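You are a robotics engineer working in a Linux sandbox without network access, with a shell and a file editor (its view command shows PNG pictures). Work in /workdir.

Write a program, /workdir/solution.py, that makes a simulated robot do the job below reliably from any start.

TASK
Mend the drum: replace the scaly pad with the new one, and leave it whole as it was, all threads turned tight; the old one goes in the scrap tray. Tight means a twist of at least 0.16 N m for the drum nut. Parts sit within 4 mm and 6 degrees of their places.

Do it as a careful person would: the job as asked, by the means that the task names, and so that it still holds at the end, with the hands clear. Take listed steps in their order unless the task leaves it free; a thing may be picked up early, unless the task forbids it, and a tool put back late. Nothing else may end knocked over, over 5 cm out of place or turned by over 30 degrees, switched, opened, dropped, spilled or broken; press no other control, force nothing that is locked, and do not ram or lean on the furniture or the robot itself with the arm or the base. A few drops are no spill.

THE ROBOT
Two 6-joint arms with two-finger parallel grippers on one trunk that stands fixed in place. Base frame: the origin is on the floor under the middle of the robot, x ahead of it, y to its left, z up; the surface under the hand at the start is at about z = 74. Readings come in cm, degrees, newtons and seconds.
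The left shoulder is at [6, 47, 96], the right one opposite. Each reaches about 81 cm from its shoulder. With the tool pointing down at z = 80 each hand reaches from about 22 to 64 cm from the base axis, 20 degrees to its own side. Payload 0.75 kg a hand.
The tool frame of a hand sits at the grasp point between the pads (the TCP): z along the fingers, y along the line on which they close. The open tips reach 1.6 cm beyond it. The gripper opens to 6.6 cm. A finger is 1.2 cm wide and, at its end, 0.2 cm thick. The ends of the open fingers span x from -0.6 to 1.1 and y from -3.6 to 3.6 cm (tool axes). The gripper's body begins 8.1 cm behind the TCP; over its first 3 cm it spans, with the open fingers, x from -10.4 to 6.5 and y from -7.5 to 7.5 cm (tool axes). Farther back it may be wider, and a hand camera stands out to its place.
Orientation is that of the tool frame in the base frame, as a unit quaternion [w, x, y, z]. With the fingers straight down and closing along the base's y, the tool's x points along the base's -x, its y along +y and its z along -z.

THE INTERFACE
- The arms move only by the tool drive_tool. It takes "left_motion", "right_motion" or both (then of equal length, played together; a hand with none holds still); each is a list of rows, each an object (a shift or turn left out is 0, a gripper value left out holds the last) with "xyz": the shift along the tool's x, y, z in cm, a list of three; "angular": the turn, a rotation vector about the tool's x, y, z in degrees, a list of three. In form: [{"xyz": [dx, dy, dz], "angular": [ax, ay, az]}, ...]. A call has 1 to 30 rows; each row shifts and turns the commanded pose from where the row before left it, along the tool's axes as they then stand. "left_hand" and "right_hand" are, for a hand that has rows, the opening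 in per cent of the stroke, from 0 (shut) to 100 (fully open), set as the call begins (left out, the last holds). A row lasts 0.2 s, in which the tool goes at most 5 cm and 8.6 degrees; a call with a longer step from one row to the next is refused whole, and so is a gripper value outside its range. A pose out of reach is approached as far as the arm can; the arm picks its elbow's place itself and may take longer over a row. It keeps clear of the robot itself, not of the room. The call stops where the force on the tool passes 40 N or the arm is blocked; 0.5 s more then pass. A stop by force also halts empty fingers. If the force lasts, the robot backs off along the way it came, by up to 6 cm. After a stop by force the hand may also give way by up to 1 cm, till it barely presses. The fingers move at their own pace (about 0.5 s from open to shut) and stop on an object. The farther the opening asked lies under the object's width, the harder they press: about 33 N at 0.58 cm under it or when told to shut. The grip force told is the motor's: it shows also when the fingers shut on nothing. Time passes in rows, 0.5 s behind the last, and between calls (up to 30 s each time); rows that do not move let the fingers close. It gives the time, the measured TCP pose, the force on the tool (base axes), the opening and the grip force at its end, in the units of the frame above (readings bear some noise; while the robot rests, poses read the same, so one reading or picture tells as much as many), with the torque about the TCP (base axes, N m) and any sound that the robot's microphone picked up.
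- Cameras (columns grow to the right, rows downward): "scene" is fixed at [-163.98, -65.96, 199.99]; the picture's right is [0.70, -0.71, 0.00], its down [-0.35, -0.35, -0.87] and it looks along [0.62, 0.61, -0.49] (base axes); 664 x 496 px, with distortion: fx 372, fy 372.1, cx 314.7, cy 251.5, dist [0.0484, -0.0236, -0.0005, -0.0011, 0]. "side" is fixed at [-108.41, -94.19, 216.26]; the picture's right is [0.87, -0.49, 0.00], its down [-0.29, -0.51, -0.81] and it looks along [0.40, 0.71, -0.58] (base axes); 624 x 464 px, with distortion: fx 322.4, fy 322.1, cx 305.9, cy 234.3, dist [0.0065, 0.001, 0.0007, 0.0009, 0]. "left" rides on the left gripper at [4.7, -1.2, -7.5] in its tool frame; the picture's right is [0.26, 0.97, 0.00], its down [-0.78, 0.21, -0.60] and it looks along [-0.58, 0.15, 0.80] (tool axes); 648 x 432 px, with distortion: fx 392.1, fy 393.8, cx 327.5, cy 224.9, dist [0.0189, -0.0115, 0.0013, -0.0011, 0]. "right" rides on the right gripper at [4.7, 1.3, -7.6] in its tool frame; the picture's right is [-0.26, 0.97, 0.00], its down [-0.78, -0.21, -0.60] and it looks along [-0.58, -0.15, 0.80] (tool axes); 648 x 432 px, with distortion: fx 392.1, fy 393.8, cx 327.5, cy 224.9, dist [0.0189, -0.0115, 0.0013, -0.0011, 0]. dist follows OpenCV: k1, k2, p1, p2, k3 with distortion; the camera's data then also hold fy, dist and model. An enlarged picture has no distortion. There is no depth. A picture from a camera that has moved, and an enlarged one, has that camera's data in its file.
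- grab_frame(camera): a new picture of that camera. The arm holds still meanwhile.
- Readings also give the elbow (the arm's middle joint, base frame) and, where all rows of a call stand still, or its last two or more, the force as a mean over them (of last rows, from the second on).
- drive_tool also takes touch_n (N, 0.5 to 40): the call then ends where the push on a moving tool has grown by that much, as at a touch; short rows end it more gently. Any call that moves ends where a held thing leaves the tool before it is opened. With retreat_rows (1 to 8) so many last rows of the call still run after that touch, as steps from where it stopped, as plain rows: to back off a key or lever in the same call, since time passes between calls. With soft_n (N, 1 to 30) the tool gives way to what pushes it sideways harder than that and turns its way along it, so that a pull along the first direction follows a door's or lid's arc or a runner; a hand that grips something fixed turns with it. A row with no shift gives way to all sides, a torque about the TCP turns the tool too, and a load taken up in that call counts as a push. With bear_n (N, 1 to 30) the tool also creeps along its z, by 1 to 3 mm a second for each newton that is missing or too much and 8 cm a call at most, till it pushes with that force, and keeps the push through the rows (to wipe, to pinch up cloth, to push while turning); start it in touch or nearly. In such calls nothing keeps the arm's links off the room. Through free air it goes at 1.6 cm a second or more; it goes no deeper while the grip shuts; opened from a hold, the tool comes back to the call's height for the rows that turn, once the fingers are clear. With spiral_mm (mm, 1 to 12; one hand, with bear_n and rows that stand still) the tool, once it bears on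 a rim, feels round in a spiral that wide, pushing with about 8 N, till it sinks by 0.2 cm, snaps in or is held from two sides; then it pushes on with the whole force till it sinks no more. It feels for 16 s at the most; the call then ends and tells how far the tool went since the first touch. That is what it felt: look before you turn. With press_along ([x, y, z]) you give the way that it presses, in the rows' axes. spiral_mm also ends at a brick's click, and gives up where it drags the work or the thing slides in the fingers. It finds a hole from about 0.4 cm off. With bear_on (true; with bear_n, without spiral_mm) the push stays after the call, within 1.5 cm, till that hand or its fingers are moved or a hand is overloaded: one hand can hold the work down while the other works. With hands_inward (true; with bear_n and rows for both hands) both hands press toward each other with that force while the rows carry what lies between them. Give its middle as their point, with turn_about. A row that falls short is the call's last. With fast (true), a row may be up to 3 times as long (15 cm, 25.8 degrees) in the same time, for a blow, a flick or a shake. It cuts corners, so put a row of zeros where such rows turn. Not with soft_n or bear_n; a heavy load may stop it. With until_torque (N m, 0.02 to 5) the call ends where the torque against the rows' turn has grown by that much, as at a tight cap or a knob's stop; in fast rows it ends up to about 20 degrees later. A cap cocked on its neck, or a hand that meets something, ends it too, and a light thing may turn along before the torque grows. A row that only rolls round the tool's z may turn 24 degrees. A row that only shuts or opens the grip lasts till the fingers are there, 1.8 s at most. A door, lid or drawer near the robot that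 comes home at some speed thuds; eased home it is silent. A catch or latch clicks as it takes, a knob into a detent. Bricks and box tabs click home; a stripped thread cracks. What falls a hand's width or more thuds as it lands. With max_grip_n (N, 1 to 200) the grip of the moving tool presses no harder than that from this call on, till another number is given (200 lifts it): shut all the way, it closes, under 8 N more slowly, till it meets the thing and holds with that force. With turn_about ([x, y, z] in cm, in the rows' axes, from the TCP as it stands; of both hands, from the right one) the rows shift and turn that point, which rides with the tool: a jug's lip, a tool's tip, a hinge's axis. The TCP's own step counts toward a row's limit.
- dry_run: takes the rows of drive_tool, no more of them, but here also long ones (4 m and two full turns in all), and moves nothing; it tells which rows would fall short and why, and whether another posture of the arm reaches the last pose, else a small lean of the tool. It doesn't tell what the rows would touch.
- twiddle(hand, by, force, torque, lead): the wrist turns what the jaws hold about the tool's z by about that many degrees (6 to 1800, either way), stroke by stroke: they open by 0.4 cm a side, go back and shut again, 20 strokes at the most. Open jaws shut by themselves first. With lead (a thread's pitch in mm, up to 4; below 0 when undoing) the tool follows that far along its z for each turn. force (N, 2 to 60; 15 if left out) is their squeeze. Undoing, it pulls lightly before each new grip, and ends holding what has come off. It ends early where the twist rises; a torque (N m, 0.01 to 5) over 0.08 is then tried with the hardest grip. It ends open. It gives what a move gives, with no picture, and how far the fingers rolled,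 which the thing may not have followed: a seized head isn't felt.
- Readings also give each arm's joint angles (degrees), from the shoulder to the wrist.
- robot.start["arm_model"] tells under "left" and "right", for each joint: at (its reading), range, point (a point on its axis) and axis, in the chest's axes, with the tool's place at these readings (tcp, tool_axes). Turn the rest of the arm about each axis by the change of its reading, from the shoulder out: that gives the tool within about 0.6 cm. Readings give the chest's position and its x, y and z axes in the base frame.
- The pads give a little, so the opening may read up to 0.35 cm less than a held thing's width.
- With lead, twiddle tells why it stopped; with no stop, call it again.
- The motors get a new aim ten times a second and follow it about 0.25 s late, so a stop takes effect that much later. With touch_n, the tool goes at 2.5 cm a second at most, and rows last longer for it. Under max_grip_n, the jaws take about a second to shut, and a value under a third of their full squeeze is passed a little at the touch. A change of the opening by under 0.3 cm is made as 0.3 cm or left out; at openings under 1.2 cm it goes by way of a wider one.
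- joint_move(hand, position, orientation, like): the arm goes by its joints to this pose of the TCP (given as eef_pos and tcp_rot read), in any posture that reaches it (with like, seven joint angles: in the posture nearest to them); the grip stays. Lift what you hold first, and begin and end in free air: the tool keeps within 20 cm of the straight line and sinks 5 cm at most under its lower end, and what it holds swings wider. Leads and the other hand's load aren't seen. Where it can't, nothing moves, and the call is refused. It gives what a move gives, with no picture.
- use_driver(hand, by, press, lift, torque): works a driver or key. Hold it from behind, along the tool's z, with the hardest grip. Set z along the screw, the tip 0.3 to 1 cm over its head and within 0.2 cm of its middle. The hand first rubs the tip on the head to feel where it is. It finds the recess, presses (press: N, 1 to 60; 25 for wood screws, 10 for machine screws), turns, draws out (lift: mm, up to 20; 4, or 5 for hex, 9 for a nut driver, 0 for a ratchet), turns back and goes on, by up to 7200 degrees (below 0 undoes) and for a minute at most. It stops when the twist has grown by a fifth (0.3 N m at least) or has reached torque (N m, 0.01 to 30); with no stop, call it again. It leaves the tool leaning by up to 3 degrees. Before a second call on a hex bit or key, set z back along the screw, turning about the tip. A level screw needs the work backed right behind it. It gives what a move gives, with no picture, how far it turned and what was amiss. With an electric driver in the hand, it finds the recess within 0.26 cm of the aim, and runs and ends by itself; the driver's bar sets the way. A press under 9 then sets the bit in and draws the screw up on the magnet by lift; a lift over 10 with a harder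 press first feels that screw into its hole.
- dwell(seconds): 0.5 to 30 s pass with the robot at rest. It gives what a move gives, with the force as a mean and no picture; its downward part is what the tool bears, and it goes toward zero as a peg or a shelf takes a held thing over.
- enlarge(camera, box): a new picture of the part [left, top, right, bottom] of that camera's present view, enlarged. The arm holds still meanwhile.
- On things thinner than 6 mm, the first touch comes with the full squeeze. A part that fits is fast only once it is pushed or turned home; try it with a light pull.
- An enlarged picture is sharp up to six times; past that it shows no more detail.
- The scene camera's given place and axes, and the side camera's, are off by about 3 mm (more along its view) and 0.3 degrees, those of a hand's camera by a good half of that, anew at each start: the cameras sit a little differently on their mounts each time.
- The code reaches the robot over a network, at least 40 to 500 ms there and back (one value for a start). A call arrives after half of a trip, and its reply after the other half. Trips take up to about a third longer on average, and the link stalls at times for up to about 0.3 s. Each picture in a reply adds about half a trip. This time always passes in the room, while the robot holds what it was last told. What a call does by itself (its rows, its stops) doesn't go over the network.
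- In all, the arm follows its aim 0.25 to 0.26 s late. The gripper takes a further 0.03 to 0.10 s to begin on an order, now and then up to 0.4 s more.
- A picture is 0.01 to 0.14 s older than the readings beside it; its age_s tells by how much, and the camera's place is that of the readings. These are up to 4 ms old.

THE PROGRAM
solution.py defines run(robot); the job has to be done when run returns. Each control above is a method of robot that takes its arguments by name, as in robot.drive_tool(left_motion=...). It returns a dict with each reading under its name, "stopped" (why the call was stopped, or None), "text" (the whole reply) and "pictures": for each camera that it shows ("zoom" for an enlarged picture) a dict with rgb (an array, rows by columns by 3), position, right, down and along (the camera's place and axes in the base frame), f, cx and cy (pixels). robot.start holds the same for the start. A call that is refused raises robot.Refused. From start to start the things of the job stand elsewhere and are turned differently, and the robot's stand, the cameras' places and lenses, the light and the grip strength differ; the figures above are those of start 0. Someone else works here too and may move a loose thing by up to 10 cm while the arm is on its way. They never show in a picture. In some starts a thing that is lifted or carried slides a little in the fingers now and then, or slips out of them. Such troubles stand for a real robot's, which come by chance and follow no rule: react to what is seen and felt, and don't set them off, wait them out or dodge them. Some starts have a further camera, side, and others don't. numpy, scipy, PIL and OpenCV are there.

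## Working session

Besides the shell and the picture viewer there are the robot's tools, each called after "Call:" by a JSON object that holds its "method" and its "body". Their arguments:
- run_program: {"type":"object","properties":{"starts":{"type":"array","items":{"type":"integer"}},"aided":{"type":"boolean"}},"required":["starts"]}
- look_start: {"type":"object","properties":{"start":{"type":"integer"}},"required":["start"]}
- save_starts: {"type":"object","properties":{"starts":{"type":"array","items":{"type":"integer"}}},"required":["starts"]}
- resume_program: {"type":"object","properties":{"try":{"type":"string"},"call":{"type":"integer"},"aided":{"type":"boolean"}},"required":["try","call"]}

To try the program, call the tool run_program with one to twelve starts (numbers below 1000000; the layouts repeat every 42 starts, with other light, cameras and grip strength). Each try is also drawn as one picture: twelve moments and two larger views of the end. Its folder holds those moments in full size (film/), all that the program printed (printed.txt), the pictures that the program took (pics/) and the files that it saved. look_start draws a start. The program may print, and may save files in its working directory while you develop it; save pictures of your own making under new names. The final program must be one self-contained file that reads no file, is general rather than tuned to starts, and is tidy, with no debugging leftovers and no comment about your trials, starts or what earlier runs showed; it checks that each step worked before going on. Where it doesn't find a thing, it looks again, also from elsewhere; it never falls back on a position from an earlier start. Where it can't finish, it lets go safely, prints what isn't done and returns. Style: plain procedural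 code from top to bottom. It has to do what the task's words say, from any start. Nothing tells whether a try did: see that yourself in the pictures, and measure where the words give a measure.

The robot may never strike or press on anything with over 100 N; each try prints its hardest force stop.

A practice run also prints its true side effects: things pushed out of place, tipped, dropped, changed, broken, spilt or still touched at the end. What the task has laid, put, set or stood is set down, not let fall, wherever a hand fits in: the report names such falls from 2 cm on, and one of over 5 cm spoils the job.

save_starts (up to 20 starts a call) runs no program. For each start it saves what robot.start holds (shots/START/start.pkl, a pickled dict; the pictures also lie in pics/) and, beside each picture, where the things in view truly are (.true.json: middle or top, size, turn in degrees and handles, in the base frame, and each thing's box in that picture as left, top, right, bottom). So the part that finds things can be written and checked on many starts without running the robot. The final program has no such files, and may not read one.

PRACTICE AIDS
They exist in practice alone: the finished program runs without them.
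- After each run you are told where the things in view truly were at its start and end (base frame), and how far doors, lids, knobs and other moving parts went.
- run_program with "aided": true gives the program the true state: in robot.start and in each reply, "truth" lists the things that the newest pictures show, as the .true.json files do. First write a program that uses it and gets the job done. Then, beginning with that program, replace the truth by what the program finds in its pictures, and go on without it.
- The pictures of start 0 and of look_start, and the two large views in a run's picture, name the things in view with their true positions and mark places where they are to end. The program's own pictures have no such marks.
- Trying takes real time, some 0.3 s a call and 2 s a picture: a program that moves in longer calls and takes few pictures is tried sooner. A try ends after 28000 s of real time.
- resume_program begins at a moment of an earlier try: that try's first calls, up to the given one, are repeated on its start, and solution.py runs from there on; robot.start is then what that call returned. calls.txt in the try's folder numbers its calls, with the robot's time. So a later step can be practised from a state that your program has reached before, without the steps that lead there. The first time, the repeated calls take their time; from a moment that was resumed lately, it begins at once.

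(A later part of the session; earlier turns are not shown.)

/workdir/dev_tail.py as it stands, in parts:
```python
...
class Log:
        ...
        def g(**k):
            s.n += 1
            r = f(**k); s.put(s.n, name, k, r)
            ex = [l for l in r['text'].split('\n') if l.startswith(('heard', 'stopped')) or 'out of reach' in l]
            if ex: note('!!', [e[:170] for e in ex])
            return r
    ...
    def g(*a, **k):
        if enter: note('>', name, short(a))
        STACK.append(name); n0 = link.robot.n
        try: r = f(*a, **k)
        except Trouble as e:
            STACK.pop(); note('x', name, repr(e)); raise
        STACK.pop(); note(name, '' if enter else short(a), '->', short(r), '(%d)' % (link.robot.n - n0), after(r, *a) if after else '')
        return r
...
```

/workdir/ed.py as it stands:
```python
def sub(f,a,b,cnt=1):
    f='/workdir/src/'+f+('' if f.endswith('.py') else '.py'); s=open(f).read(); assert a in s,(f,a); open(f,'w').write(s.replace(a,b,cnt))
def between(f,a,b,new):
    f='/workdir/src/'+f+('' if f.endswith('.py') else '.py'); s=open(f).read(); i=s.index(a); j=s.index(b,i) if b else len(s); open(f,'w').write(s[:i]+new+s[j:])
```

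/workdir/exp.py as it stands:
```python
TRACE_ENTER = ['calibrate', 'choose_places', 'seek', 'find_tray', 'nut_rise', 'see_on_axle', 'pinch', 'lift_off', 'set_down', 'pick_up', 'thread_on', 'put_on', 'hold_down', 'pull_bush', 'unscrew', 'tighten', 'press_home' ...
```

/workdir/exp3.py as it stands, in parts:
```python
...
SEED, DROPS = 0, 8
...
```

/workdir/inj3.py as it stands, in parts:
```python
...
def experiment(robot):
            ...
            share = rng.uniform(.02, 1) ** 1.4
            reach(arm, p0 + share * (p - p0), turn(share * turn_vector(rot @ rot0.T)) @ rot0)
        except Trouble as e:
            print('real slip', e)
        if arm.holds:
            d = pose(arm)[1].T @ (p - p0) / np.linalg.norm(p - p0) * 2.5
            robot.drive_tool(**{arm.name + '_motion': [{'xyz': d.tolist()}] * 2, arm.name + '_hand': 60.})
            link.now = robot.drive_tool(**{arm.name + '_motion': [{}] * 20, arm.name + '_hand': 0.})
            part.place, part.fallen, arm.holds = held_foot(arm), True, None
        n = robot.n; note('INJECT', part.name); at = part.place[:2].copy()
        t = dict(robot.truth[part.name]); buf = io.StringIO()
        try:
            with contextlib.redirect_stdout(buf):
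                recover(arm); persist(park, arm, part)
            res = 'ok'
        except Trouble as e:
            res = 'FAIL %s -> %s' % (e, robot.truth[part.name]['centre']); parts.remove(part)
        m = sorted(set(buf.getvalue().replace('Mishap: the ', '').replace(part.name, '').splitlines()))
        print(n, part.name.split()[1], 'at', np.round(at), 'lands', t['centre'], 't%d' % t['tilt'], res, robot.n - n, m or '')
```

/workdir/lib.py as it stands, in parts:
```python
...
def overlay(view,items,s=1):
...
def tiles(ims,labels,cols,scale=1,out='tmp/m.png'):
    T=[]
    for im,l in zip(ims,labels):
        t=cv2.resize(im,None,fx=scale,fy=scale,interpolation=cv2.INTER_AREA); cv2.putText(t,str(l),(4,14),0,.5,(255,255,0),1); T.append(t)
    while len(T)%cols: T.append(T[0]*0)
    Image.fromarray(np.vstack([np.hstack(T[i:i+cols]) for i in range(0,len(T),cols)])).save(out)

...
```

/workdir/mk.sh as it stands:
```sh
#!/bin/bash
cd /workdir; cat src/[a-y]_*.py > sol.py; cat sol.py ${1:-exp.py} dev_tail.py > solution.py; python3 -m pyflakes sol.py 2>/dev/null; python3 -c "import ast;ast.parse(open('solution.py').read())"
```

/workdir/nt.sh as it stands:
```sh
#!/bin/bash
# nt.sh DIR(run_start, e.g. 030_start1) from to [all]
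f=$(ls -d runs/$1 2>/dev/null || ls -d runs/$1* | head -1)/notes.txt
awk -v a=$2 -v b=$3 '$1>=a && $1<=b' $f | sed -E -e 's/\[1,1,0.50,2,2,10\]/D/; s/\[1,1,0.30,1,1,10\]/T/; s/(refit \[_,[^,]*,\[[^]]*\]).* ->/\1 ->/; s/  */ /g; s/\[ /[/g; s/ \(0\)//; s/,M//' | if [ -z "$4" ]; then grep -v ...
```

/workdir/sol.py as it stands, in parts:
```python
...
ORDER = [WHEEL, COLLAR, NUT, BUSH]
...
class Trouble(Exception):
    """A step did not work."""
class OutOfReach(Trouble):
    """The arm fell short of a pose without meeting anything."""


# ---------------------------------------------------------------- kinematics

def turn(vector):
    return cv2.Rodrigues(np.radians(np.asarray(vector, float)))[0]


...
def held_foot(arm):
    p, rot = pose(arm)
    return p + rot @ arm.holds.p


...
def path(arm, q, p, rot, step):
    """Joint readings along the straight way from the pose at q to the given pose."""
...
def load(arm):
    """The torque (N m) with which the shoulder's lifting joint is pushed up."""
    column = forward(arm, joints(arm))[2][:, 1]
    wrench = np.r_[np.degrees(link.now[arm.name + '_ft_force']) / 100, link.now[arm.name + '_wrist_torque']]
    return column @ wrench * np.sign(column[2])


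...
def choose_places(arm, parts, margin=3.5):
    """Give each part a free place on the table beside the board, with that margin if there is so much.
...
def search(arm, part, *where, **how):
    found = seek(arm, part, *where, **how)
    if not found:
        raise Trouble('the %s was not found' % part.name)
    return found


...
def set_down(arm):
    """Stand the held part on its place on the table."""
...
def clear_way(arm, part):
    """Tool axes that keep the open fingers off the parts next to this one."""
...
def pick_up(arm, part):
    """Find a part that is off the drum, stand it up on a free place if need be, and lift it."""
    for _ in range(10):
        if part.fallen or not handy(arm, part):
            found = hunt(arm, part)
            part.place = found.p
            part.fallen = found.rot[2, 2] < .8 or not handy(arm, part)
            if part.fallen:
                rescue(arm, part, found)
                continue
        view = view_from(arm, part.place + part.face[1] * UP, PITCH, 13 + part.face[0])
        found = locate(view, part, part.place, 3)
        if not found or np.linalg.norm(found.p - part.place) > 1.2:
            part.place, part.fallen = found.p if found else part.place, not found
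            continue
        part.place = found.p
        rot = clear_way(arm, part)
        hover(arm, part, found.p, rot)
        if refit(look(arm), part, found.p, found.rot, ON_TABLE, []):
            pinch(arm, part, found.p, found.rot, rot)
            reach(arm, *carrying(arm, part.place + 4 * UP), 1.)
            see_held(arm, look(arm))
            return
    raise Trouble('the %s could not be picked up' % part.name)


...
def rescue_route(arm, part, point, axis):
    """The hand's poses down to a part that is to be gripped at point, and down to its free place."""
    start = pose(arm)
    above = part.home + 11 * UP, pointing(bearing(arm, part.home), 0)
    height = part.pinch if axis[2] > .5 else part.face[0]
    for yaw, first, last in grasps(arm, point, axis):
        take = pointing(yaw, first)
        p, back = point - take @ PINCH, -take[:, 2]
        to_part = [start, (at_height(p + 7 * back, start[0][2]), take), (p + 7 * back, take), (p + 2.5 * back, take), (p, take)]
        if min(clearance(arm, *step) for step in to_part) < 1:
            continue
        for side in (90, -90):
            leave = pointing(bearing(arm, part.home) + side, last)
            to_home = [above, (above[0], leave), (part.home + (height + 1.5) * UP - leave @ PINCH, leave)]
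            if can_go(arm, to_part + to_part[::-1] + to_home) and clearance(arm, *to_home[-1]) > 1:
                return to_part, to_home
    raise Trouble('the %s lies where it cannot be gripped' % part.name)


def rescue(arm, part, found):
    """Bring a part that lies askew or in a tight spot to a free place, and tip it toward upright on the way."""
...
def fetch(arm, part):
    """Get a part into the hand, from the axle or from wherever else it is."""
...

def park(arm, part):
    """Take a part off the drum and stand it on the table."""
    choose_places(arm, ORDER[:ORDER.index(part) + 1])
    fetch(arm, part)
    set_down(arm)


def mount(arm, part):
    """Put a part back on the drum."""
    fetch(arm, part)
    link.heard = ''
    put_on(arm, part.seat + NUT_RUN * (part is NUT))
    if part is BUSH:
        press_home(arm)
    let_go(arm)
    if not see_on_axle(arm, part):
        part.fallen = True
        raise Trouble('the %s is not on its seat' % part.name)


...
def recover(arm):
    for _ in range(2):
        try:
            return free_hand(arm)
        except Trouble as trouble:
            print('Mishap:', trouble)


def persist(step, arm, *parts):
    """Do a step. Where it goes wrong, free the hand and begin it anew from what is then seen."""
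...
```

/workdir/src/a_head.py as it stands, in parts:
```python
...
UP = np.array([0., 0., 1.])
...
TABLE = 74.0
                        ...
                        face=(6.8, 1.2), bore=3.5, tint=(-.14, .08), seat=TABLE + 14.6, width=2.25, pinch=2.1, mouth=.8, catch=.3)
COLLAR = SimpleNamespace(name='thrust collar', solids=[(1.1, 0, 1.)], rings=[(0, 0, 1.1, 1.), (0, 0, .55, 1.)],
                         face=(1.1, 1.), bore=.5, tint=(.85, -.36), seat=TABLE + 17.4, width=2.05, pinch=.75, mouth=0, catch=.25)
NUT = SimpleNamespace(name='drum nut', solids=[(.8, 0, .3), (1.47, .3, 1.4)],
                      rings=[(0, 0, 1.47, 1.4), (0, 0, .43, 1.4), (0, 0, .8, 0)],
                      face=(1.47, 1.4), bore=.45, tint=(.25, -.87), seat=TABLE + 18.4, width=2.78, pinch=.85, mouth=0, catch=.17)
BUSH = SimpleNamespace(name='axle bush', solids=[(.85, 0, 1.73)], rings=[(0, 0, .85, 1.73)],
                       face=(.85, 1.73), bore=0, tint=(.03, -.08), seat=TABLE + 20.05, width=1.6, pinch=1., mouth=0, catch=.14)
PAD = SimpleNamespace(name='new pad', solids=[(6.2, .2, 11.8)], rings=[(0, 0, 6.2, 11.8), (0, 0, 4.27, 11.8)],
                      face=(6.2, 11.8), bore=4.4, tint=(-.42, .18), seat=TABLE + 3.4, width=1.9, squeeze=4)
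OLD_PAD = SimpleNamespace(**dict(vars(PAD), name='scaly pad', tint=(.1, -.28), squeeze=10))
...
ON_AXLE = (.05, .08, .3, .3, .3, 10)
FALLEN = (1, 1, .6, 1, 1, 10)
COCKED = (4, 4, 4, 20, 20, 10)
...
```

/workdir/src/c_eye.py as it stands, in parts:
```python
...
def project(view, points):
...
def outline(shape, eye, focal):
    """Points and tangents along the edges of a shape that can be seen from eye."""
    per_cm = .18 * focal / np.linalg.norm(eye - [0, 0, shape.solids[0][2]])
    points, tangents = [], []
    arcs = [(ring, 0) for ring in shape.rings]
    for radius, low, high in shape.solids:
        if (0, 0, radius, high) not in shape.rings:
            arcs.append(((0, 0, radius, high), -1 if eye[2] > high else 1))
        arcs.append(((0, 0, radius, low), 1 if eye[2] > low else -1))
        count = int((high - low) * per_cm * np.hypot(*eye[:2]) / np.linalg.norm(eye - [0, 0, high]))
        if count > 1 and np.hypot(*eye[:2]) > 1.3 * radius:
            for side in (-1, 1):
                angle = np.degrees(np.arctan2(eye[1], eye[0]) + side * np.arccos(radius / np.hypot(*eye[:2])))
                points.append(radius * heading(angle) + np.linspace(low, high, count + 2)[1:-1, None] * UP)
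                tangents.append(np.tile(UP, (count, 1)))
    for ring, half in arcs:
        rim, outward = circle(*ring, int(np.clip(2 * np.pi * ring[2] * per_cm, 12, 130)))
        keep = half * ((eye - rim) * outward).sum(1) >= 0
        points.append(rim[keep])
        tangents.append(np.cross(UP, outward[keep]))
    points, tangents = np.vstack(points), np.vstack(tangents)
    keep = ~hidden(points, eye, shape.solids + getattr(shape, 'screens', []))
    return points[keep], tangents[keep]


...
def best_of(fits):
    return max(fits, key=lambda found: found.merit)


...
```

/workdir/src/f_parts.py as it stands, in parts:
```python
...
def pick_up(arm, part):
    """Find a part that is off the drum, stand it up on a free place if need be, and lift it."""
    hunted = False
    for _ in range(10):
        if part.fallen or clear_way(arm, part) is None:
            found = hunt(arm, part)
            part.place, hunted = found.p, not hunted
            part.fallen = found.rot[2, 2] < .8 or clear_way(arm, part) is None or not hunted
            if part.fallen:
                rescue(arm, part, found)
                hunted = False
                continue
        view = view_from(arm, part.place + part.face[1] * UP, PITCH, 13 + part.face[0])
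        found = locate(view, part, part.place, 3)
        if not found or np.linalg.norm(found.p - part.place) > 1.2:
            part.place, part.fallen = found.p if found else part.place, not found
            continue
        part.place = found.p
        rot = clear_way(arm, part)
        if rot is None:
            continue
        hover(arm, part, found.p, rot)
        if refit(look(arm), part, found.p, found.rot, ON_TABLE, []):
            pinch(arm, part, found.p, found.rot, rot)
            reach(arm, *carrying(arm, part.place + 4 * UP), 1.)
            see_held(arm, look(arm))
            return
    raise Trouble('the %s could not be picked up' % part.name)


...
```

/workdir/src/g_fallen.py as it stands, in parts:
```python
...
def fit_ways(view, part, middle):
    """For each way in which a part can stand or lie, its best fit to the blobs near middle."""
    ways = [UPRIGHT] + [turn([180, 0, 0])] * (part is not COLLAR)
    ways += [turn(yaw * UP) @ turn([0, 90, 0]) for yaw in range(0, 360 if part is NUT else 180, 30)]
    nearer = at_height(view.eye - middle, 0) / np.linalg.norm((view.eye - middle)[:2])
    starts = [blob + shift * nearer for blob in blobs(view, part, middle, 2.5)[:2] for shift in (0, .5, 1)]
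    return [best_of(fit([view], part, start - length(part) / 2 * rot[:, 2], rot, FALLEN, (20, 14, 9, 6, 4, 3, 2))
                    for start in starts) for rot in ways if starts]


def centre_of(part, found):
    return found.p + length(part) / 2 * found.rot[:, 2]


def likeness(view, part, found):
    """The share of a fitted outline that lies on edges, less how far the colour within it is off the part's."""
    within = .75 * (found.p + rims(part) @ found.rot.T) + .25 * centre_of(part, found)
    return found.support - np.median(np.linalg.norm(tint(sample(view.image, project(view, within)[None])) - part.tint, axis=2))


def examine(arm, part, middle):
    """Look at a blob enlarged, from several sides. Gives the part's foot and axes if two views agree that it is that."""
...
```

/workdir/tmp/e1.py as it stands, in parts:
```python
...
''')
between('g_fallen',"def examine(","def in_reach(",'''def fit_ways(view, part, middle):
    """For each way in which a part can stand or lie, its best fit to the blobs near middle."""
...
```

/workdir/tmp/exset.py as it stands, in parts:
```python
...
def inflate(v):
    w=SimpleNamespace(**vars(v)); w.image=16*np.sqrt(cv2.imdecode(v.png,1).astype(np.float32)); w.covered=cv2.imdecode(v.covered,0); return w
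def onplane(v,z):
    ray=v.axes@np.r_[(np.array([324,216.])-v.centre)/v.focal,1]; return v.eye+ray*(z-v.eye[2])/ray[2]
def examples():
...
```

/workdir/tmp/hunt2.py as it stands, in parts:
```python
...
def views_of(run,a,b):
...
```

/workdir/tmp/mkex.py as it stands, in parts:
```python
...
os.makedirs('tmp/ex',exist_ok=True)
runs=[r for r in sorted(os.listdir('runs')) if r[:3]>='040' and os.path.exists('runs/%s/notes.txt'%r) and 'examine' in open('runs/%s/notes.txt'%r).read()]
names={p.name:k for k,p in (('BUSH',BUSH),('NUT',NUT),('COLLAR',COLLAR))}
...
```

```bash
cd /workdir && cat > tmp/e2.py <<'EOF'
from ed import *
sub('f_parts',"    hunted = False\n    for _","    again = False\n    for _")
sub('f_parts',"""            part.place, hunted = found.p, not hunted
            part.fallen = found.rot[2, 2] < .8 or clear_way(arm, part) is None or not hunted
            if part.fallen:
                rescue(arm, part, found)
                hunted = False
""","""            part.place = found.p
            part.fallen = again or found.rot[2, 2] < .8 or clear_way(arm, part) is None
            again = not part.fallen
            if part.fallen:
                rescue(arm, part, found)
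""")
sub('a_head','''without meeting anything."""
''','''without meeting anything."""


class Astray(Trouble):
    """A part is out of sight, or lies where it can't be gripped."""
''')
sub('g_fallen',"raise Trouble('the %s was not found'","raise Astray('the %s was not found'")
sub('g_fallen',"raise Trouble('the %s lies where","raise Astray('the %s lies where")
between('j_job',"def park(","def mount(",'''def park(arm, part):
    """Take a part off the drum and stand it on the table. One that has fallen where it can't be got at
    is left there till the pads have been moved."""
    choose_places(arm, ORDER[:ORDER.index(part) + 1])
    try:
        fetch(arm, part)
        set_down(arm)
    except Astray as trouble:
        if not part.fallen:
            raise
        print('Left for later:', trouble)


''')
EOF
PYTHONPATH=. python3 tmp/e2.py
python3 - <<'EOF'
s=open('/workdir/inj3.py').read()
s=s.replace("recover(arm); persist(park, arm, part)\n            res = 'ok'","recover(arm); persist(park, arm, part)\n            res = 'ok'\n            if part.fallen: raise Trouble('deferred')")
s=s.replace("part.place, part.fallen, arm.holds = held_foot(arm), True, None","part.place, part.fallen, arm.holds = held_foot(arm), True, None")
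s=s.replace("print(n, part.name.split()[1], 'at', np.round(at), 'lands', t['centre'], 't%d' % t['tilt'], res, robot.n - n, m or '')","print(n, part.name.split()[1], t['centre'], 't%d' % t['tilt'], res, robot.n - n, ' | '.join(x[:60] for x in m))")
open('/workdir/inj3.py','w').write(s)
EOF
cat > mkinj.sh <<'EOF'
#!/bin/bash
cd /workdir; (head -1 exp.py; echo "SEED, DROPS = $1, $2"; cat inj3.py) > exp3.py; ./mk.sh exp3.py
EOF
chmod +x mkinj.sh; ./mkinj.sh 0 8; cat > tmp/undef.py <<'EOF'
import ast,builtins,sys,symtable
src=open('/workdir/sol.py').read(); top=symtable.symtable(src,'s','exec'); G={s.get_name() for s in top.get_symbols() if s.is_assigned() or s.is_imported() or s.is_namespace()}
used=set()
def walk(t):
    for s in t.get_symbols():
        if s.is_referenced() and (s.is_global() or t is top):
            used.add(s.get_name())
            if s.get_name() not in G and not hasattr(builtins,s.get_name()): print('undefined',t.get_name(),s.get_name())
        if t is not top and s.is_local() and s.get_name() in G: print('shadows',t.get_name(),s.get_name())
        if t is not top and s.is_local() and not s.is_referenced() and s.get_name()!='_' and not any(s.get_name() in [x.get_name() for x in c.get_symbols()] for c in t.get_children()): print('unused local',t.get_name(),s.get_name())
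    for c in t.get_children(): walk(c)
walk(top); print('unused',G-used); print('longest',sorted(len(l) for l in src.splitlines())[-8:])
EOF
python3 tmp/undef.py
```

```text
shadows at_height z
shadows read_pose x
shadows read_pose y
shadows read_pose z
unused local genexpr .0
shadows rows_between twist
shadows path twist
unused local genexpr .0
shadows settle x
shadows project x
shadows project y
shadows find_edges steps
unused local genexpr .0
shadows robust_step x
shadows calibrate_camera mount
shadows calibrate_camera a
shadows circle x
shadows circle y
shadows circle z
shadows rims z
shadows hidden a
shadows outline side
unused local fit shape
shadows fit side
shadows fit x
shadows plan steps
shadows spot x
shadows spot y
unused local locate pixels
shadows stack x
shadows stack y
shadows stack z
shadows fit_offsets x
shadows misses x
shadows find_drum x
shadows find_drum y
unused local genexpr .0
shadows seek x
shadows seek y
shadows find_tray x
shadows find_tray y
shadows on_axle z
shadows see_held x
shadows see_held z
shadows slide z
unused local genexpr .0
shadows finger_room side
shadows finger_room x
shadows finger_room y
shadows finger_room z
unused local genexpr .0
unused local fit_ways nearer
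unused local fit_ways starts
unused local genexpr .0
unused local genexpr .0
unused local genexpr .0
unused local genexpr .0
unused local genexpr .0
unused local grasps arm
unused local grasps point
unused local grasps tip
unused local grasps yaws
shadows rescue_route side
unused local genexpr .0
unused local genexpr .0
shadows overlap z
shadows guess_poses z
shadows wall_grip side
shadows other_grip side
unused local genexpr .0
unused local genexpr .0
unused {'run'}
longest [127, 128, 128, 129, 129, 130, 130, 133]
```

Call:
{"method": "run_program", "body": {"starts": [1,3,4,5], "aided": true}}

```text
start 1: the program ran to its end; ended at 1550 s after 1227 calls; force stops 0; side effects: none; picture: runs/057_start1/film.png
truly, at the start (base frame, cm): new pad middle [35.4, 11.8, 81.2], turned -90.0 degrees; end wheel middle [36.5, -6.0, 90.0], turned -90.0 degrees; thrust collar middle [36.5, -6.0, 91.9], turned -90.0 degrees; drum nut middle [36.5, -6.0, 93.1], turned -90.0 degrees; axle bush middle [36.5, -6.0, 95.0], turned -90.0 degrees; scaly pad middle [36.5, -6.0, 83.4], turned -90.0 degrees; scrap top [36.0, -32.5, 75.6], turned -90.0 degrees; drum cage middle [36.5, -6.0, 85.5], turned -90.0 degrees; drum kit board middle [32.0, -6.0, 75.5], turned -90.0 degrees; scrap tray middle [36.0, -32.5, 76.9], turned -90.0 degrees
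truly, at the end (base frame, cm): new pad middle [35.4, 11.8, 81.2], turned -90.0 degrees; end wheel middle [36.5, -5.9, 90.0], turned -88.0 degrees; thrust collar middle [57.7, -19.1, 75.3], turned 78.0 degrees; drum nut middle [37.3, -27.7, 76.3], turned -21.0 degrees; axle bush middle [31.6, -12.4, 76.1], turned -174.0 degrees; scaly pad middle [36.5, -6.0, 83.4], turned -88.0 degrees; scrap top [36.0, -32.5, 75.6], turned -90.0 degrees; drum cage middle [36.5, -6.0, 85.5], turned -88.0 degrees; drum kit board middle [32.0, -6.0, 75.5], turned -90.0 degrees; scrap tray middle [36.0, -32.5, 76.9], turned -90.0 degrees
252 nut [35.2, -48.9, 74.7] t0 ok 47 
329 collar [57.7, -19.1, 75.3] t90 FAIL deferred -> [57.7, -19.1, 75.3] 157 Left for later: the  was not found
503 bush [36.5, -17.0, 76.1] t0 ok 113 
635 nut [37.3, -27.7, 76.3] t180 FAIL deferred -> [37.3, -27.7, 76.3] 22 Left for later: the  lies where it cannot be gripped
674 bush [35.5, -35.9, 76.5] t90 ok 145 
836 bush [35.9, -40.5, 76.5] t0 ok 93 
947 bush [36.7, -11.7, 90.7] t0 ok 94 
1064 bush [31.6, -12.4, 76.1] t90 FAIL deferred -> [31.6, -12.4, 76.1] 163 Left for later: the  lies where it cannot be gripped
calls 1227 clock 1549.5 cpu 76

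start 3: the program ran to its end; ended at 984 s after 568 calls; force stops 0; side effects: none; picture: runs/057_start3/film.png
truly, at the start (base frame, cm): new pad middle [41.5, 21.0, 81.2], turned -139.0 degrees; end wheel middle [41.5, 4.0, 90.0], turned -90.0 degrees; thrust collar middle [41.5, 4.0, 91.9], turned -90.0 degrees; drum nut middle [41.5, 4.0, 93.1], turned -90.0 degrees; axle bush middle [41.5, 4.0, 95.0], turned -90.0 degrees; scaly pad middle [41.5, 4.0, 83.4], turned -90.0 degrees; scrap top [41.0, -22.5, 75.6], turned -90.0 degrees; drum cage middle [41.5, 4.0, 85.5], turned -90.0 degrees; drum kit board middle [37.0, 4.0, 75.5], turned -90.0 degrees; scrap tray middle [41.0, -22.5, 76.9], turned -90.0 degrees
truly, at the end (base frame, cm): new pad middle [39.6, 21.0, 81.2], turned -136.0 degrees; end wheel middle [41.5, 3.9, 90.0], turned -87.0 degrees; thrust collar middle [40.2, 13.3, 75.7], turned -169.0 degrees; scaly pad middle [41.5, 3.9, 83.4], turned -87.0 degrees; scrap top [41.0, -22.5, 75.6], turned -90.0 degrees; drum cage middle [41.5, 4.0, 85.5], turned -88.0 degrees; drum kit board middle [37.0, 4.0, 75.5], turned -90.0 degrees; scrap tray middle [41.0, -22.5, 76.9], turned -90.0 degrees
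258 bush [36.9, 35.5, 76.1] t0 ok 49 
325 bush [44.6, 21.9, 76.1] t90 FAIL deferred -> [44.6, 21.9, 76.1] 48 Left for later: the  lies where it cannot be gripped
389 nut [36.6, 19.5, 76.6] t90 FAIL deferred -> [36.6, 19.5, 76.6] 55 Left for later: the  was not found
475 collar [35.1, 44.0, 74.5] t0 ok 46 
536 collar [40.2, 13.3, 75.7] t0 FAIL deferred -> [40.2, 13.3, 75.7] 32 Left for later: the  lies where it cannot be gripped
calls 568 clock 983.6 cpu 22

start 4: the program ran to its end; ended at 628 s after 488 calls; force stops 0; side effects: dr collar on the floor; picture: runs/057_start4/film.png
truly, at the start (base frame, cm): new pad middle [39.0, 31.8, 81.2], turned 137.0 degrees; end wheel middle [36.5, 4.0, 90.0], turned -90.0 degrees; thrust collar middle [36.5, 4.0, 91.9], turned -90.0 degrees; drum nut middle [36.5, 4.0, 93.1], turned -90.0 degrees; axle bush middle [36.5, 4.0, 95.0], turned -90.0 degrees; scaly pad middle [36.5, 4.0, 83.4], turned -90.0 degrees; scrap top [36.0, -22.5, 75.6], turned -90.0 degrees; drum cage middle [36.5, 4.0, 85.5], turned -90.0 degrees; drum kit board middle [32.0, 4.0, 75.5], turned -90.0 degrees; scrap tray middle [36.0, -22.5, 76.9], turned -90.0 degrees
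truly, at the end (base frame, cm): new pad middle [39.0, 31.8, 81.2], turned 137.0 degrees; end wheel middle [36.4, 4.0, 90.0], turned -87.0 degrees; drum nut middle [36.3, 6.7, 90.5], turned 23.0 degrees; axle bush middle [37.4, 19.3, 76.1], turned -120.0 degrees; scaly pad middle [36.5, 4.0, 83.4], turned -87.0 degrees; scrap top [36.0, -22.5, 75.6], turned -90.0 degrees; drum cage middle [36.5, 4.0, 85.5], turned -87.0 degrees; drum kit board middle [32.0, 4.0, 75.5], turned -90.0 degrees; scrap tray middle [36.0, -22.5, 76.9], turned -90.0 degrees; drum leaflet middle [69.5, -21.0, 87.3], turned -105.0 degrees
232 collar [72.1, 84.3, 1.0] t90 FAIL deferred -> [72.1, 84.3, 1.0] 35 Left for later: the  was not found
287 nut [36.3, 6.7, 90.5] t11 FAIL deferred -> [36.3, 6.7, 90.5] 132 Left for later: the  was not found
437 bush [37.4, 19.3, 76.1] t90 FAIL deferred -> [37.4, 19.3, 76.1] 51 Left for later: the  lies where it cannot be gripped
calls 488 clock 628.1 cpu 26

start 5: the program ran to its end; ended at 2011 s after 1360 calls; force stops 5, the hardest at 48 N; side effects: none; picture: runs/057_start5/film.png
truly, at the start (base frame, cm): new pad middle [37.8, 19.9, 81.2], turned -21.0 degrees; end wheel middle [36.5, -1.0, 90.0], turned -90.0 degrees; scaly pad middle [36.5, -1.0, 83.4], turned -90.0 degrees; scrap top [36.0, -27.5, 75.6], turned -90.0 degrees; drum cage middle [36.5, -1.0, 85.5], turned -90.0 degrees; drum kit board middle [32.0, -1.0, 75.5], turned -90.0 degrees; scrap tray middle [36.0, -27.5, 76.9], turned -90.0 degrees
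truly, at the end (base frame, cm): new pad middle [37.8, 19.9, 81.2], turned -21.0 degrees; end wheel middle [36.5, -1.0, 90.0], turned -88.0 degrees; thrust collar middle [33.8, -57.0, 74.5], turned 3.0 degrees; drum nut middle [38.8, -46.2, 74.7], turned 23.0 degrees; scaly pad middle [36.5, -1.0, 83.4], turned -88.0 degrees; scrap top [36.0, -27.5, 75.6], turned -90.0 degrees; scrap tray middle [36.0, -27.5, 76.9], turned -90.0 degrees
257 collar [34.3, -1.5, 90.3] t0 ok 106 
379 nut [33.1, -50.6, 75.7] t74 ok 225 
621 collar [39.7, -41.5, 74.5] t0 ok 54 
703 bush [40.2, -30.5, 76.5] t0 ok 44 
762 bush [35.5, -22.0, 76.5] t0 ok 53 
833 bush [34.3, -48.5, 74.9] t180 FAIL something is in the way beside the axle bush -> [34.5, -40.2, 74.8] 295 Mishap: something is in the way beside the 
1143 nut [38.2, -29.7, 76.3] t0 ok 48 
1208 collar [36.0, -10.0, 75.7] t0 ok 152 
calls 1360 clock 2010.9 cpu 82
```

```bash
cd /workdir && ./nt.sh 057_start1 635 660; echo; ./nt.sh 057_start5 833 1010 | cut -c1-150 | head -50; echo; ./nt.sh 057_start4 287 330
```

```text
 635 830.6 INJECT drum nut
 636 831.4 free_hand -> None (1) 
 640 835.8 choose_places -> None (4) 
 651 845.8 examine -> <[37.77 -27.83 74.5 ] t[1.5 1.3] seen 1.00 sup 0.71> (9) 
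 651 845.8 hunt -> <[37.77 -27.83 74.5 ] t[1.5 1.3] seen 1.00 sup 0.71> (11) 
 655 852.2 choose_places -> None (4) 
 657 856.1 x rescue Astray('the drum nut lies where it cannot be gripped')
 657 856.1 x pick_up Astray('the drum nut lies where it cannot be gripped')
 657 856.1 park -> None (21) 

 833 1244.0 INJECT axle bush
 834 1244.9 free_hand -> None (1) 
 838 1249.1 choose_places -> None (4) 
 849 1259.9 examine -> <[34.68 -48.4 75.74] t[0.2 -0.1] seen 1.00 sup 1.00> (9) 
 849 1259.9 hunt -> <[34.68 -48.4 75.74] t[0.2 -0.1] seen 1.00 sup 1.00> (11) 
 853 1266.0 choose_places -> None (4) 
 858 1275.2 refit [_,axle bush,[34.68 -48.4 75.74] -> None axle bush [34.3, -48.5, 74.9] t180
 861 1282.7 rescue -> None (12) 
 873 1294.5 examine -> <[34.69 -48.45 75.76] t[0. 0.] seen 1.00 sup 1.00> (9) 
 873 1294.5 hunt -> <[34.69 -48.45 75.76] t[0. 0.] seen 1.00 sup 1.00> (12) 
 877 1300.7 choose_places -> None (4) 
 882 1310.2 refit [_,axle bush,[34.69 -48.45 75.76] -> <[34.58 -48.32 75.74] t[-0.1 0. ] seen 1.00 sup 0.60> axle bush [34.3, -48.5, 74.9] t180
 882 1310.2 refit [_,axle bush,[34.58 -48.32 75.74] -> <[34.6 -48.36 75.83] t[0.3 -0.1] seen 1.00 sup 0.92> axle bush [34.3, -48.5, 74.9] t180
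 885 1315.2 grip [right,0] -> 1.56 (1) 33.30
 903 1343.8 dive [right,3.00] -> False (12) [40.57 -45.99 75.92] load 2.3
 906 1347.3 ease [right] -> None (3) [40.57 -45.99 75.91] load 0.5
 910 1355.9 rescue -> None (37) 
 922 1368.1 examine -> <[40.28 -46.12 74.96] t[-3. 57.2] seen 1.00 sup 0.84> (9) 
 922 1368.1 hunt -> <[40.28 -46.12 74.96] t[-3. 57.2] seen 1.00 sup 0.84> (12) 
 926 1374.1 choose_places -> None (4) 
 931 1383.4 refit [_,axle bush,[40.28 -46.12 74.96] -> None axle bush [34.5, -40.2, 74.8] t90
 934 1390.8 rescue -> None (12) 
 946 1402.8 examine -> <[35.16 -40.91 75.1 ] t[-36.6 44.1] seen 1.00 sup 0.82> (9) 
 946 1402.8 hunt -> <[35.16 -40.91 75.1 ] t[-36.6 44.1] seen 1.00 sup 0.82> (12) 
 950 1409.3 choose_places -> None (4) 
 955 1417.7 refit [_,axle bush,[35.16 -40.91 75.1 ] -> <[35.21 -40.88 75.18] t[-34.6 45.7] seen 1.00 sup 0.85> axle bush [34.5, -40.2, 74.8] t90
 955 1417.7 refit [_,axle bush,[35.21 -40.88 75.18] -> <[35.27 -40.89 74.94] t[-36.4 44.2] seen 1.00 sup 0.85> axle bush [34.5, -40.2, 74.8] t90
 958 1421.5 !! ['stopped in row 4 (right hand): the force on the tool passed its limit at 42 N (the readings are from after the stop); the commanded p
 958 1423.3 settle [right,[35.14 -40.72 76. ],0.10,0.12,8] -> False (3) miss [0.23 -0.17 0.62] [0.4 -0.4 0.2]
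 958 1423.3 x rescue Trouble('something is in the way beside the axle bush')
 958 1423.3 x pick_up Trouble('something is in the way beside the axle bush')
 958 1423.3 x park Trouble('something is in the way beside the axle bush')
 960 1428.6 free_hand -> None (2) 
 964 1432.7 choose_places -> None (4) 
 975 1443.4 examine -> <[35.21 -40.87 75.06] t[-36.8 43.9] seen 1.00 sup 0.82> (9) 
 975 1443.4 hunt -> <[35.21 -40.87 75.06] t[-36.8 43.9] seen 1.00 sup 0.82> (11) 
 979 1449.8 choose_places -> None (4) 
 984 1459.7 refit [_,axle bush,[35.21 -40.87 75.06] -> None axle bush [34.5, -40.2, 74.8] t90
 987 1467.8 rescue -> None (12) 
 999 1479.8 examine -> <[35.27 -40.91 75.09] t[-36.9 43.8] seen 1.00 sup 0.83> (9) 
 999 1479.8 hunt -> <[35.27 -40.91 75.09] t[-36.9 43.8] seen 1.00 sup 0.83> (12) 
1003 1486.2 choose_places -> None (4) 
1008 1494.6 refit [_,axle bush,[35.27 -40.91 75.09] -> <[35.28 -40.82 75.21] t[-35.3 45.1] seen 1.00 sup 0.80> axle bush [34.5, -40.2, 74.8] t90
1008 1494.6 refit [_,axle bush,[35.28 -40.82 75.21] -> <[35.3 -40.88 74.91] t[-36.1 44.5] seen 1.00 sup 0.87> axle bush [34.5, -40.2, 74.8] t90

 287 417.9 INJECT drum nut
 288 418.7 free_hand -> None (1) 
 292 423.4 choose_places -> None (4) 
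 303 435.0 examine -> None (9) 
 314 444.9 examine -> None (9) 
 325 454.4 examine -> None (9) 
```

```bash
cd /workdir && cat > tmp/exone.py <<'EOF'
import sys; sys.path.insert(0,'/workdir'); sys.path.insert(0,'/workdir/tmp')
from hunt2 import *
ims=[];lab=[]
for a in sys.argv[1:]:
    run,c0,c1,pn=a.split(':'); part=globals()[pn]
    V=[v for v in views_of(run,int(c0),int(c1)) if v.kind=='enlarge']; c=np.array(V[-1].T[part.name]['centre'])
    for v in (V+V+V)[:3]:
        row=fit_ways(v,part,c+.2*UP)
        if row:
            f=best_of(row); print(run,v.n,'like %.2f'%likeness(v,part,f),centre_of(part,f),c,[g.merit for g in row[:2]],max(g.merit for g in row[2:]),np.degrees(f.rot[:2,2]))
        im=overlay(v,[(part,f)] if row else [],1); u,w=np.clip(project(v,c).astype(int),110,[538,322])
        ims.append(im[w-110:w+110,u-110:u+110]); lab.append(v.n)
tiles(ims,lab,6,1)
EOF
python3 tmp/exone.py 057_start1:641:651:NUT 057_start4:293:303:NUT 057_start3:389:444:NUT 057_start1:329:400:COLLAR
```

```text
057_start1 645 like 0.60 [ 37.88 -27.7   75.49] [ 37.3 -27.7  76.3] [np.int64(27), np.int64(38)] 0 [0.61 0.69]
057_start1 648 like 0.65 [ 37.71 -28.03  75.55] [ 37.3 -27.7  76.3] [np.int64(40), np.int64(50)] 4 [-0.47 -0.47]
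057_start1 651 like 0.65 [ 37.72 -27.64  75.83] [ 37.3 -27.7  76.3] [np.int64(30), np.int64(59)] 4 [-0.5   0.66]
057_start4 297 like 0.40 [36.92  6.12 89.32] [36.3  6.7 90.5] [np.int64(-10), np.int64(-55)] -17 [ 0.73 -2.88]
057_start4 300 like 0.37 [36.    7.01 90.94] [36.3  6.7 90.5] [np.int64(-11), np.int64(-51)] -5 [ 41.26 -39.75]
057_start4 303 like 0.45 [36.94  6.5  89.5 ] [36.3  6.7 90.5] [np.int64(3), np.int64(-48)] -12 [-0.14 -3.72]
```

View /workdir/tmp/m.png

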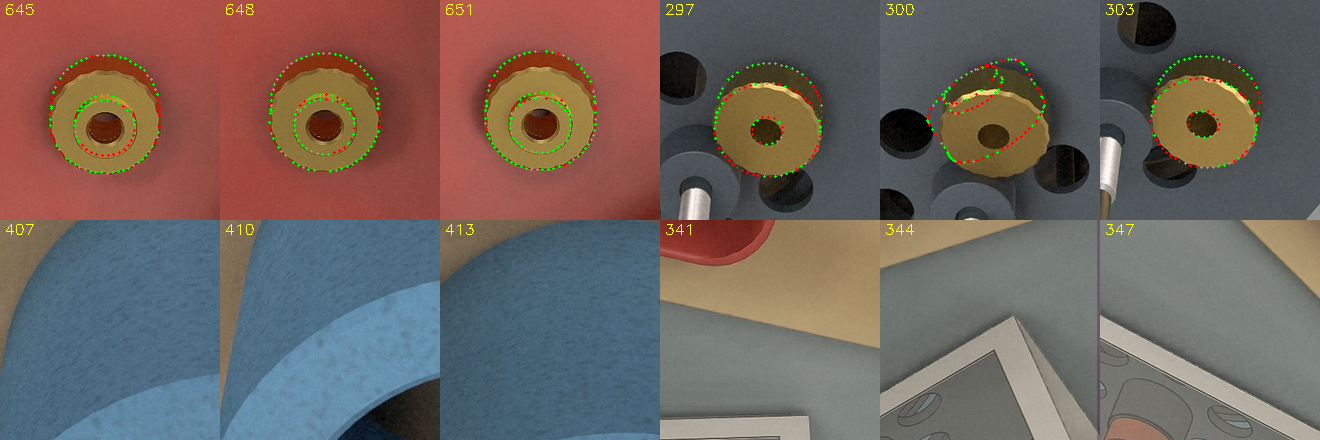

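```bash
cd /workdir && cat > tmp/e3.py <<'EOF'
from ed import *
between('a_head',"COLLAR = SimpleNamespace","PAD = SimpleNamespace","""COLLAR = SimpleNamespace(name='thrust collar', solids=[(1.1, 0, 1.)],
                         rings=[(0, 0, 1.1, 1.), (0, 0, .55, 1.), (0, 0, 1.1, 0), (0, 0, .55, 0)],
                         face=(1.1, 1.), bore=.5, tint=(.85, -.36), seat=TABLE + 17.4, width=2.05, pinch=.75, mouth=0, catch=.25)
NUT = SimpleNamespace(name='drum nut', solids=[(.8, 0, .3), (1.47, .3, 1.4)],
                      rings=[(0, 0, 1.47, 1.4), (0, 0, .43, 1.4), (0, 0, 1.47, .3), (0, 0, .8, 0), (0, 0, .43, 0)],
                      face=(1.47, 1.4), bore=.45, tint=(.25, -.87), seat=TABLE + 18.4, width=2.78, pinch=.85, mouth=0, catch=.17)
BUSH = SimpleNamespace(name='axle bush', solids=[(.85, 0, 1.73)], rings=[(0, 0, .85, 1.73), (0, 0, .85, 0)],
                       face=(.85, 1.73), bore=0, tint=(.03, -.08), seat=TABLE + 20.05, width=1.6, pinch=1., mouth=0, catch=.14)
""")
sub('c_eye',"""        arcs.append(((0, 0, radius, low), 1 if eye[2] > low else -1))
""","""        if (0, 0, radius, low) not in shape.rings:
            arcs.append(((0, 0, radius, low), 1 if eye[2] > low else -1))
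""")
sub('g_fallen',"[turn([180, 0, 0])] * (part is not COLLAR)","[turn([180, 0, 0])] * (part is NUT)")
sub('a_head',"FALLEN = (1, 1, .6, 1, 1, 10)","FALLEN = (1, 1, .6, 4, 4, 10)")
EOF
PYTHONPATH=. python3 tmp/e3.py; python3 tmp/exone.py 057_start1:641:651:NUT 057_start4:293:303:NUT
sed -i "s/runs=\[r for r in sorted(os.listdir('runs')) if r\[:3\]>='040'/runs=[r for r in sorted(os.listdir('runs')) if r[:3]>=sys.argv[1]/" tmp/mkex.py; python3 tmp/mkex.py 057
cat > tmp/exrun.py <<'EOF'
"""the real examine() on recorded views"""
import sys; sys.path.insert(0,'/workdir/tmp')
import lib
from exset import *
import time
half_=int(sys.argv[1]); onlypos=len(sys.argv)>2; R=[]; seen=set()
for i,e in enumerate(examples()):
    key=(e.run,e.part,tuple(np.round(e.middle/1.5)),e.pos,e.t['tilt'])
    if key in seen or len(e.views)<2 or onlypos and not e.pos: continue
    seen.add(key)
    if i%2!=half_: continue
    V=[inflate(v) for v in e.views]; blank=SimpleNamespace(**dict(vars(V[0]),covered=V[0].covered*0+1)); it=iter(V+[blank]*5); rows=[]; likes=[]
    lib.view_from=lambda *a:None; lib.zoom=lambda *a:next(it)
    def fw(*a): r=fit_ways(*a); rows.append(r); return r
    def lk(*a): r=likeness(*a); likes.append(r); return r
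    lib.fit_ways=fw; lib.likeness=lk
    f=lib.examine(None,e.P,onplane(V[0],e.middle[2]+(-.3 if e.high else .4)))
    R.append(SimpleNamespace(run=e.run,call=e.call,part=e.part,pos=e.pos,t=e.t,f=f,c=f and centre_of(e.P,f),likes=likes,m=[[g.merit for g in r] for r in rows if r]))
pickle.dump(R,open('tmp/exrun%d.pkl'%half_,'wb'))
EOF
cat > tmp/exan3.py <<'EOF'
import sys,pickle,numpy as np
np.set_printoptions(precision=2,suppress=True,linewidth=200)
R=pickle.load(open('tmp/exrun0.pkl','rb'))+pickle.load(open('tmp/exrun1.pkl','rb')); q=[0,5,25,50,75,95,100]
for part in ('COLLAR','NUT','BUSH'):
    for pos in (True,False):
        X=[r for r in R if r.part==part and r.pos==pos]
        if X: print(part,pos,len(X),'found',sum(r.f is not None for r in X),'second',np.percentile([sorted(r.likes+[0,0])[-2] for r in X],q))
    X=[r for r in R if r.part==part and r.pos and r.f]; print('   dz',np.percentile([r.c[2]-r.t['centre'][2] for r in X],q))
for r in R:
    if r.pos and not r.f: print('miss',r.run,r.call,r.part,np.round(r.likes,2),r.t['centre'],r.t['tilt'])
    if not r.pos and r.f: print('FALSE',r.run,r.call,r.part,np.round(r.likes,2),r.c,r.t['centre'])
    if r.pos and r.f:
        tilt=np.degrees(np.arccos(np.clip(r.f.rot[2,2],-1,1))); d=abs(tilt-r.t['tilt'])
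        if r.part=='COLLAR': d=min(d,abs(180-tilt-r.t['tilt']))
        if d>12: print('TILT',r.run,r.call,r.part,round(tilt),r.t['tilt'],np.round(r.likes,2))
for t in (0,180): print('nut',t,sorted(int(sum(m[0]-m[1] for m in r.m)/len(r.m)) for r in R if r.part=='NUT' and r.pos and abs(r.t['tilt']-t)<20))
EOF
export OMP_NUM_THREADS=1 OPENBLAS_NUM_THREADS=1; time (python3 tmp/exrun.py 0 & python3 tmp/exrun.py 1; wait); python3 tmp/exan3.py
```

```text
057_start1 645 like 0.63 [ 37.9  -27.7   75.43] [ 37.3 -27.7  76.3] [np.int64(40), np.int64(53)] -20 [1.8  0.34]
057_start1 648 like 0.65 [ 37.76 -28.05  75.4 ] [ 37.3 -27.7  76.3] [np.int64(48), np.int64(58)] -10 [ 1.78 -0.51]
057_start1 651 like 0.68 [ 37.87 -27.45  75.  ] [ 37.3 -27.7  76.3] [np.int64(54), np.int64(46)] -17 [ 2.66 -3.04]
057_start4 297 like 0.58 [36.9   6.21 89.41] [36.3  6.7 90.5] [np.int64(30), np.int64(-11)] -24 [-1.39 -8.21]
057_start4 300 like 0.56 [36.61  6.08 89.69] [36.3  6.7 90.5] [np.int64(31), np.int64(-17)] -22 [ 1.89 -8.74]
057_start4 303 like 0.59 [36.92  6.57 89.53] [36.3  6.7 90.5] [np.int64(34), np.int64(0)] -10 [-1.68 -8.9 ]
057_start1 39 38; 057_start3 9 24; 057_start4 15 31; 057_start5 33 27; 96
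COLLAR True 44 found 39 second [0.27 0.51 0.74 0.79 0.82 0.86 0.86]
COLLAR False 181 found 0 second [0.   0.   0.07 0.13 0.3  0.44 0.55]
   dz [-4.3  -0.52 -0.31 -0.17 -0.11  0.03  0.06]
NUT True 54 found 51 second [0.   0.55 0.64 0.72 0.78 0.81 0.84]
NUT False 12 found 0 second [0. 0. 0. 0. 0. 0. 0.]
   dz [-1.14 -0.81 -0.52 -0.34 -0.22 -0.01  0.07]
BUSH True 76 found 69 second [0.   0.37 0.83 0.91 0.95 0.97 0.99]
BUSH False 258 found 14 second [0.   0.   0.22 0.32 0.43 0.57 0.7 ]
   dz [-0.19 -0.16 -0.02  0.09  0.19  0.35  0.53]
FALSE 041_start33 1045 BUSH [0.63 0.64 0.62] [ 58.12 -32.62  76.07] [41.3, -12.0, 76.1]
FALSE 041_start33 1724 BUSH [0.6  0.62 0.6 ] [ 59.23 -32.27  76.43] [41.3, -12.0, 76.1]
TILT 056_start1 317 NUT 21 0 [0.71 0.64 0.68]
miss 056_start1 1060 BUSH [-0.28  0.81  0.14] [39.4, -39.2, 76.5] 91
miss 056_start1 1137 BUSH [0.49 0.53 0.59] [37.4, -53.2, 75.5] 85
miss 056_start1 1203 BUSH [-0.13  0.42 -0.3 ] [39.0, -53.1, 75.4] 84
miss 056_start2 1071 BUSH [0.85] [44.7, -12.8, 76.1] 0
TILT 056_start3 832 BUSH 116 62 [0.83 0.83 0.8 ]
miss 056_start6 1148 COLLAR [0.62 0.52 0.43] [25.3, -22.3, 76.6] 90
FALSE 056_start6 1842 BUSH [0.58 0.57 0.47] [ 58.83 -39.22  76.58] [43.0, -19.0, 76.1]
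FALSE 056_start6 1928 BUSH [0.55 0.47 0.58] [ 56.64 -27.92  76.51] [40.9, -13.6, 76.1]
miss 056_start8 1829 NUT [0.63 0.54 0.29] [40.9, 10.4, 90.5] 0
FALSE 057_start1 1140 BUSH [0.6  0.62 0.58] [ 57.46 -40.68  76.13] [31.6, -12.4, 76.1]
miss 057_start3 413 NUT [] [36.6, 19.5, 76.6] 90
FALSE 041_start33 1715 BUSH [0.63 0.61 0.57] [ 59.31 -32.45  76.18] [41.3, -12.0, 76.1]
TILT 056_start1 252 NUT 21 0 [0.68 0.67 0.69]
TILT 056_start1 563 COLLAR 97 1 [0.66 0.62 0.42]
miss 056_start1 1104 BUSH [0.5  0.51 0.09] [35.9, -53.7, 75.6] 85
miss 056_start1 1170 BUSH [-0.34  0.53 -0.35] [38.2, -53.1, 75.5] 83
FALSE 056_start3 1067 BUSH [0.56 0.64 0.34] [22.51 -0.95 74.64] [39.3, 21.2, 76.1]
miss 056_start4 991 BUSH [0.44 0.78 0.39] [20.1, 2.3, 76.1] 90
miss 056_start6 627 COLLAR [0.28 0.32 0.01] [28.7, -23.2, 76.6] 90
miss 056_start6 837 COLLAR [0.22 0.28 0.27] [28.7, -23.2, 76.6] 90
miss 056_start6 1389 COLLAR [0.64 0.27 0.55] [25.3, -22.3, 76.6] 90
miss 056_start6 1660 COLLAR [0.66 0.19 0.5 ] [25.3, -22.3, 76.6] 90
FALSE 056_start6 1813 BUSH [0.61 0.61 0.53] [ 57.42 -31.76  76.53] [43.0, -19.0, 76.1]
FALSE 056_start6 1937 BUSH [0.39 0.58 0.57] [ 55.18 -18.36  75.89] [40.9, -13.6, 76.1]
FALSE 056_start6 1957 BUSH [0.58 0.62 0.55] [ 57.53 -31.73  76.23] [40.9, -13.6, 76.1]
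FALSE 056_start6 2047 BUSH [0.55 0.58 0.53] [ 57.86 -32.06  75.34] [40.9, -13.6, 76.1]
FALSE 056_start6 2129 BUSH [0.62 0.59 0.58] [ 57.46 -31.92  76.22] [40.9, -13.6, 76.1]
FALSE 056_start6 2233 BUSH [0.53 0.6  0.61] [ 55.35 -17.93  75.4 ] [40.9, -13.6, 76.1]
miss 056_start8 334 NUT [0.42 0.35] [37.6, 64.0, 75.4] 90
FALSE 057_start1 1131 BUSH [0.65 0.61 0.54] [ 57.59 -40.65  75.57] [31.6, -12.4, 76.1]
TILT 057_start5 395 NUT 177 74 [0.81 0.79 0.82]
nut 0 [24, 34, 35, 37, 37, 40, 40, 40, 40, 41, 41, 41, 43, 45, 46, 47, 49, 49, 51, 51, 52, 53, 54, 54, 56, 57, 58, 58, 59, 60, 61, 61, 62, 63, 65, 65, 66, 66, 67, 69, 73, 75, 82]
nut 180 [-57, -50, -50, -35, -7]
real	5m37.308s
user	10m50.926s
sys	0m2.470s
```

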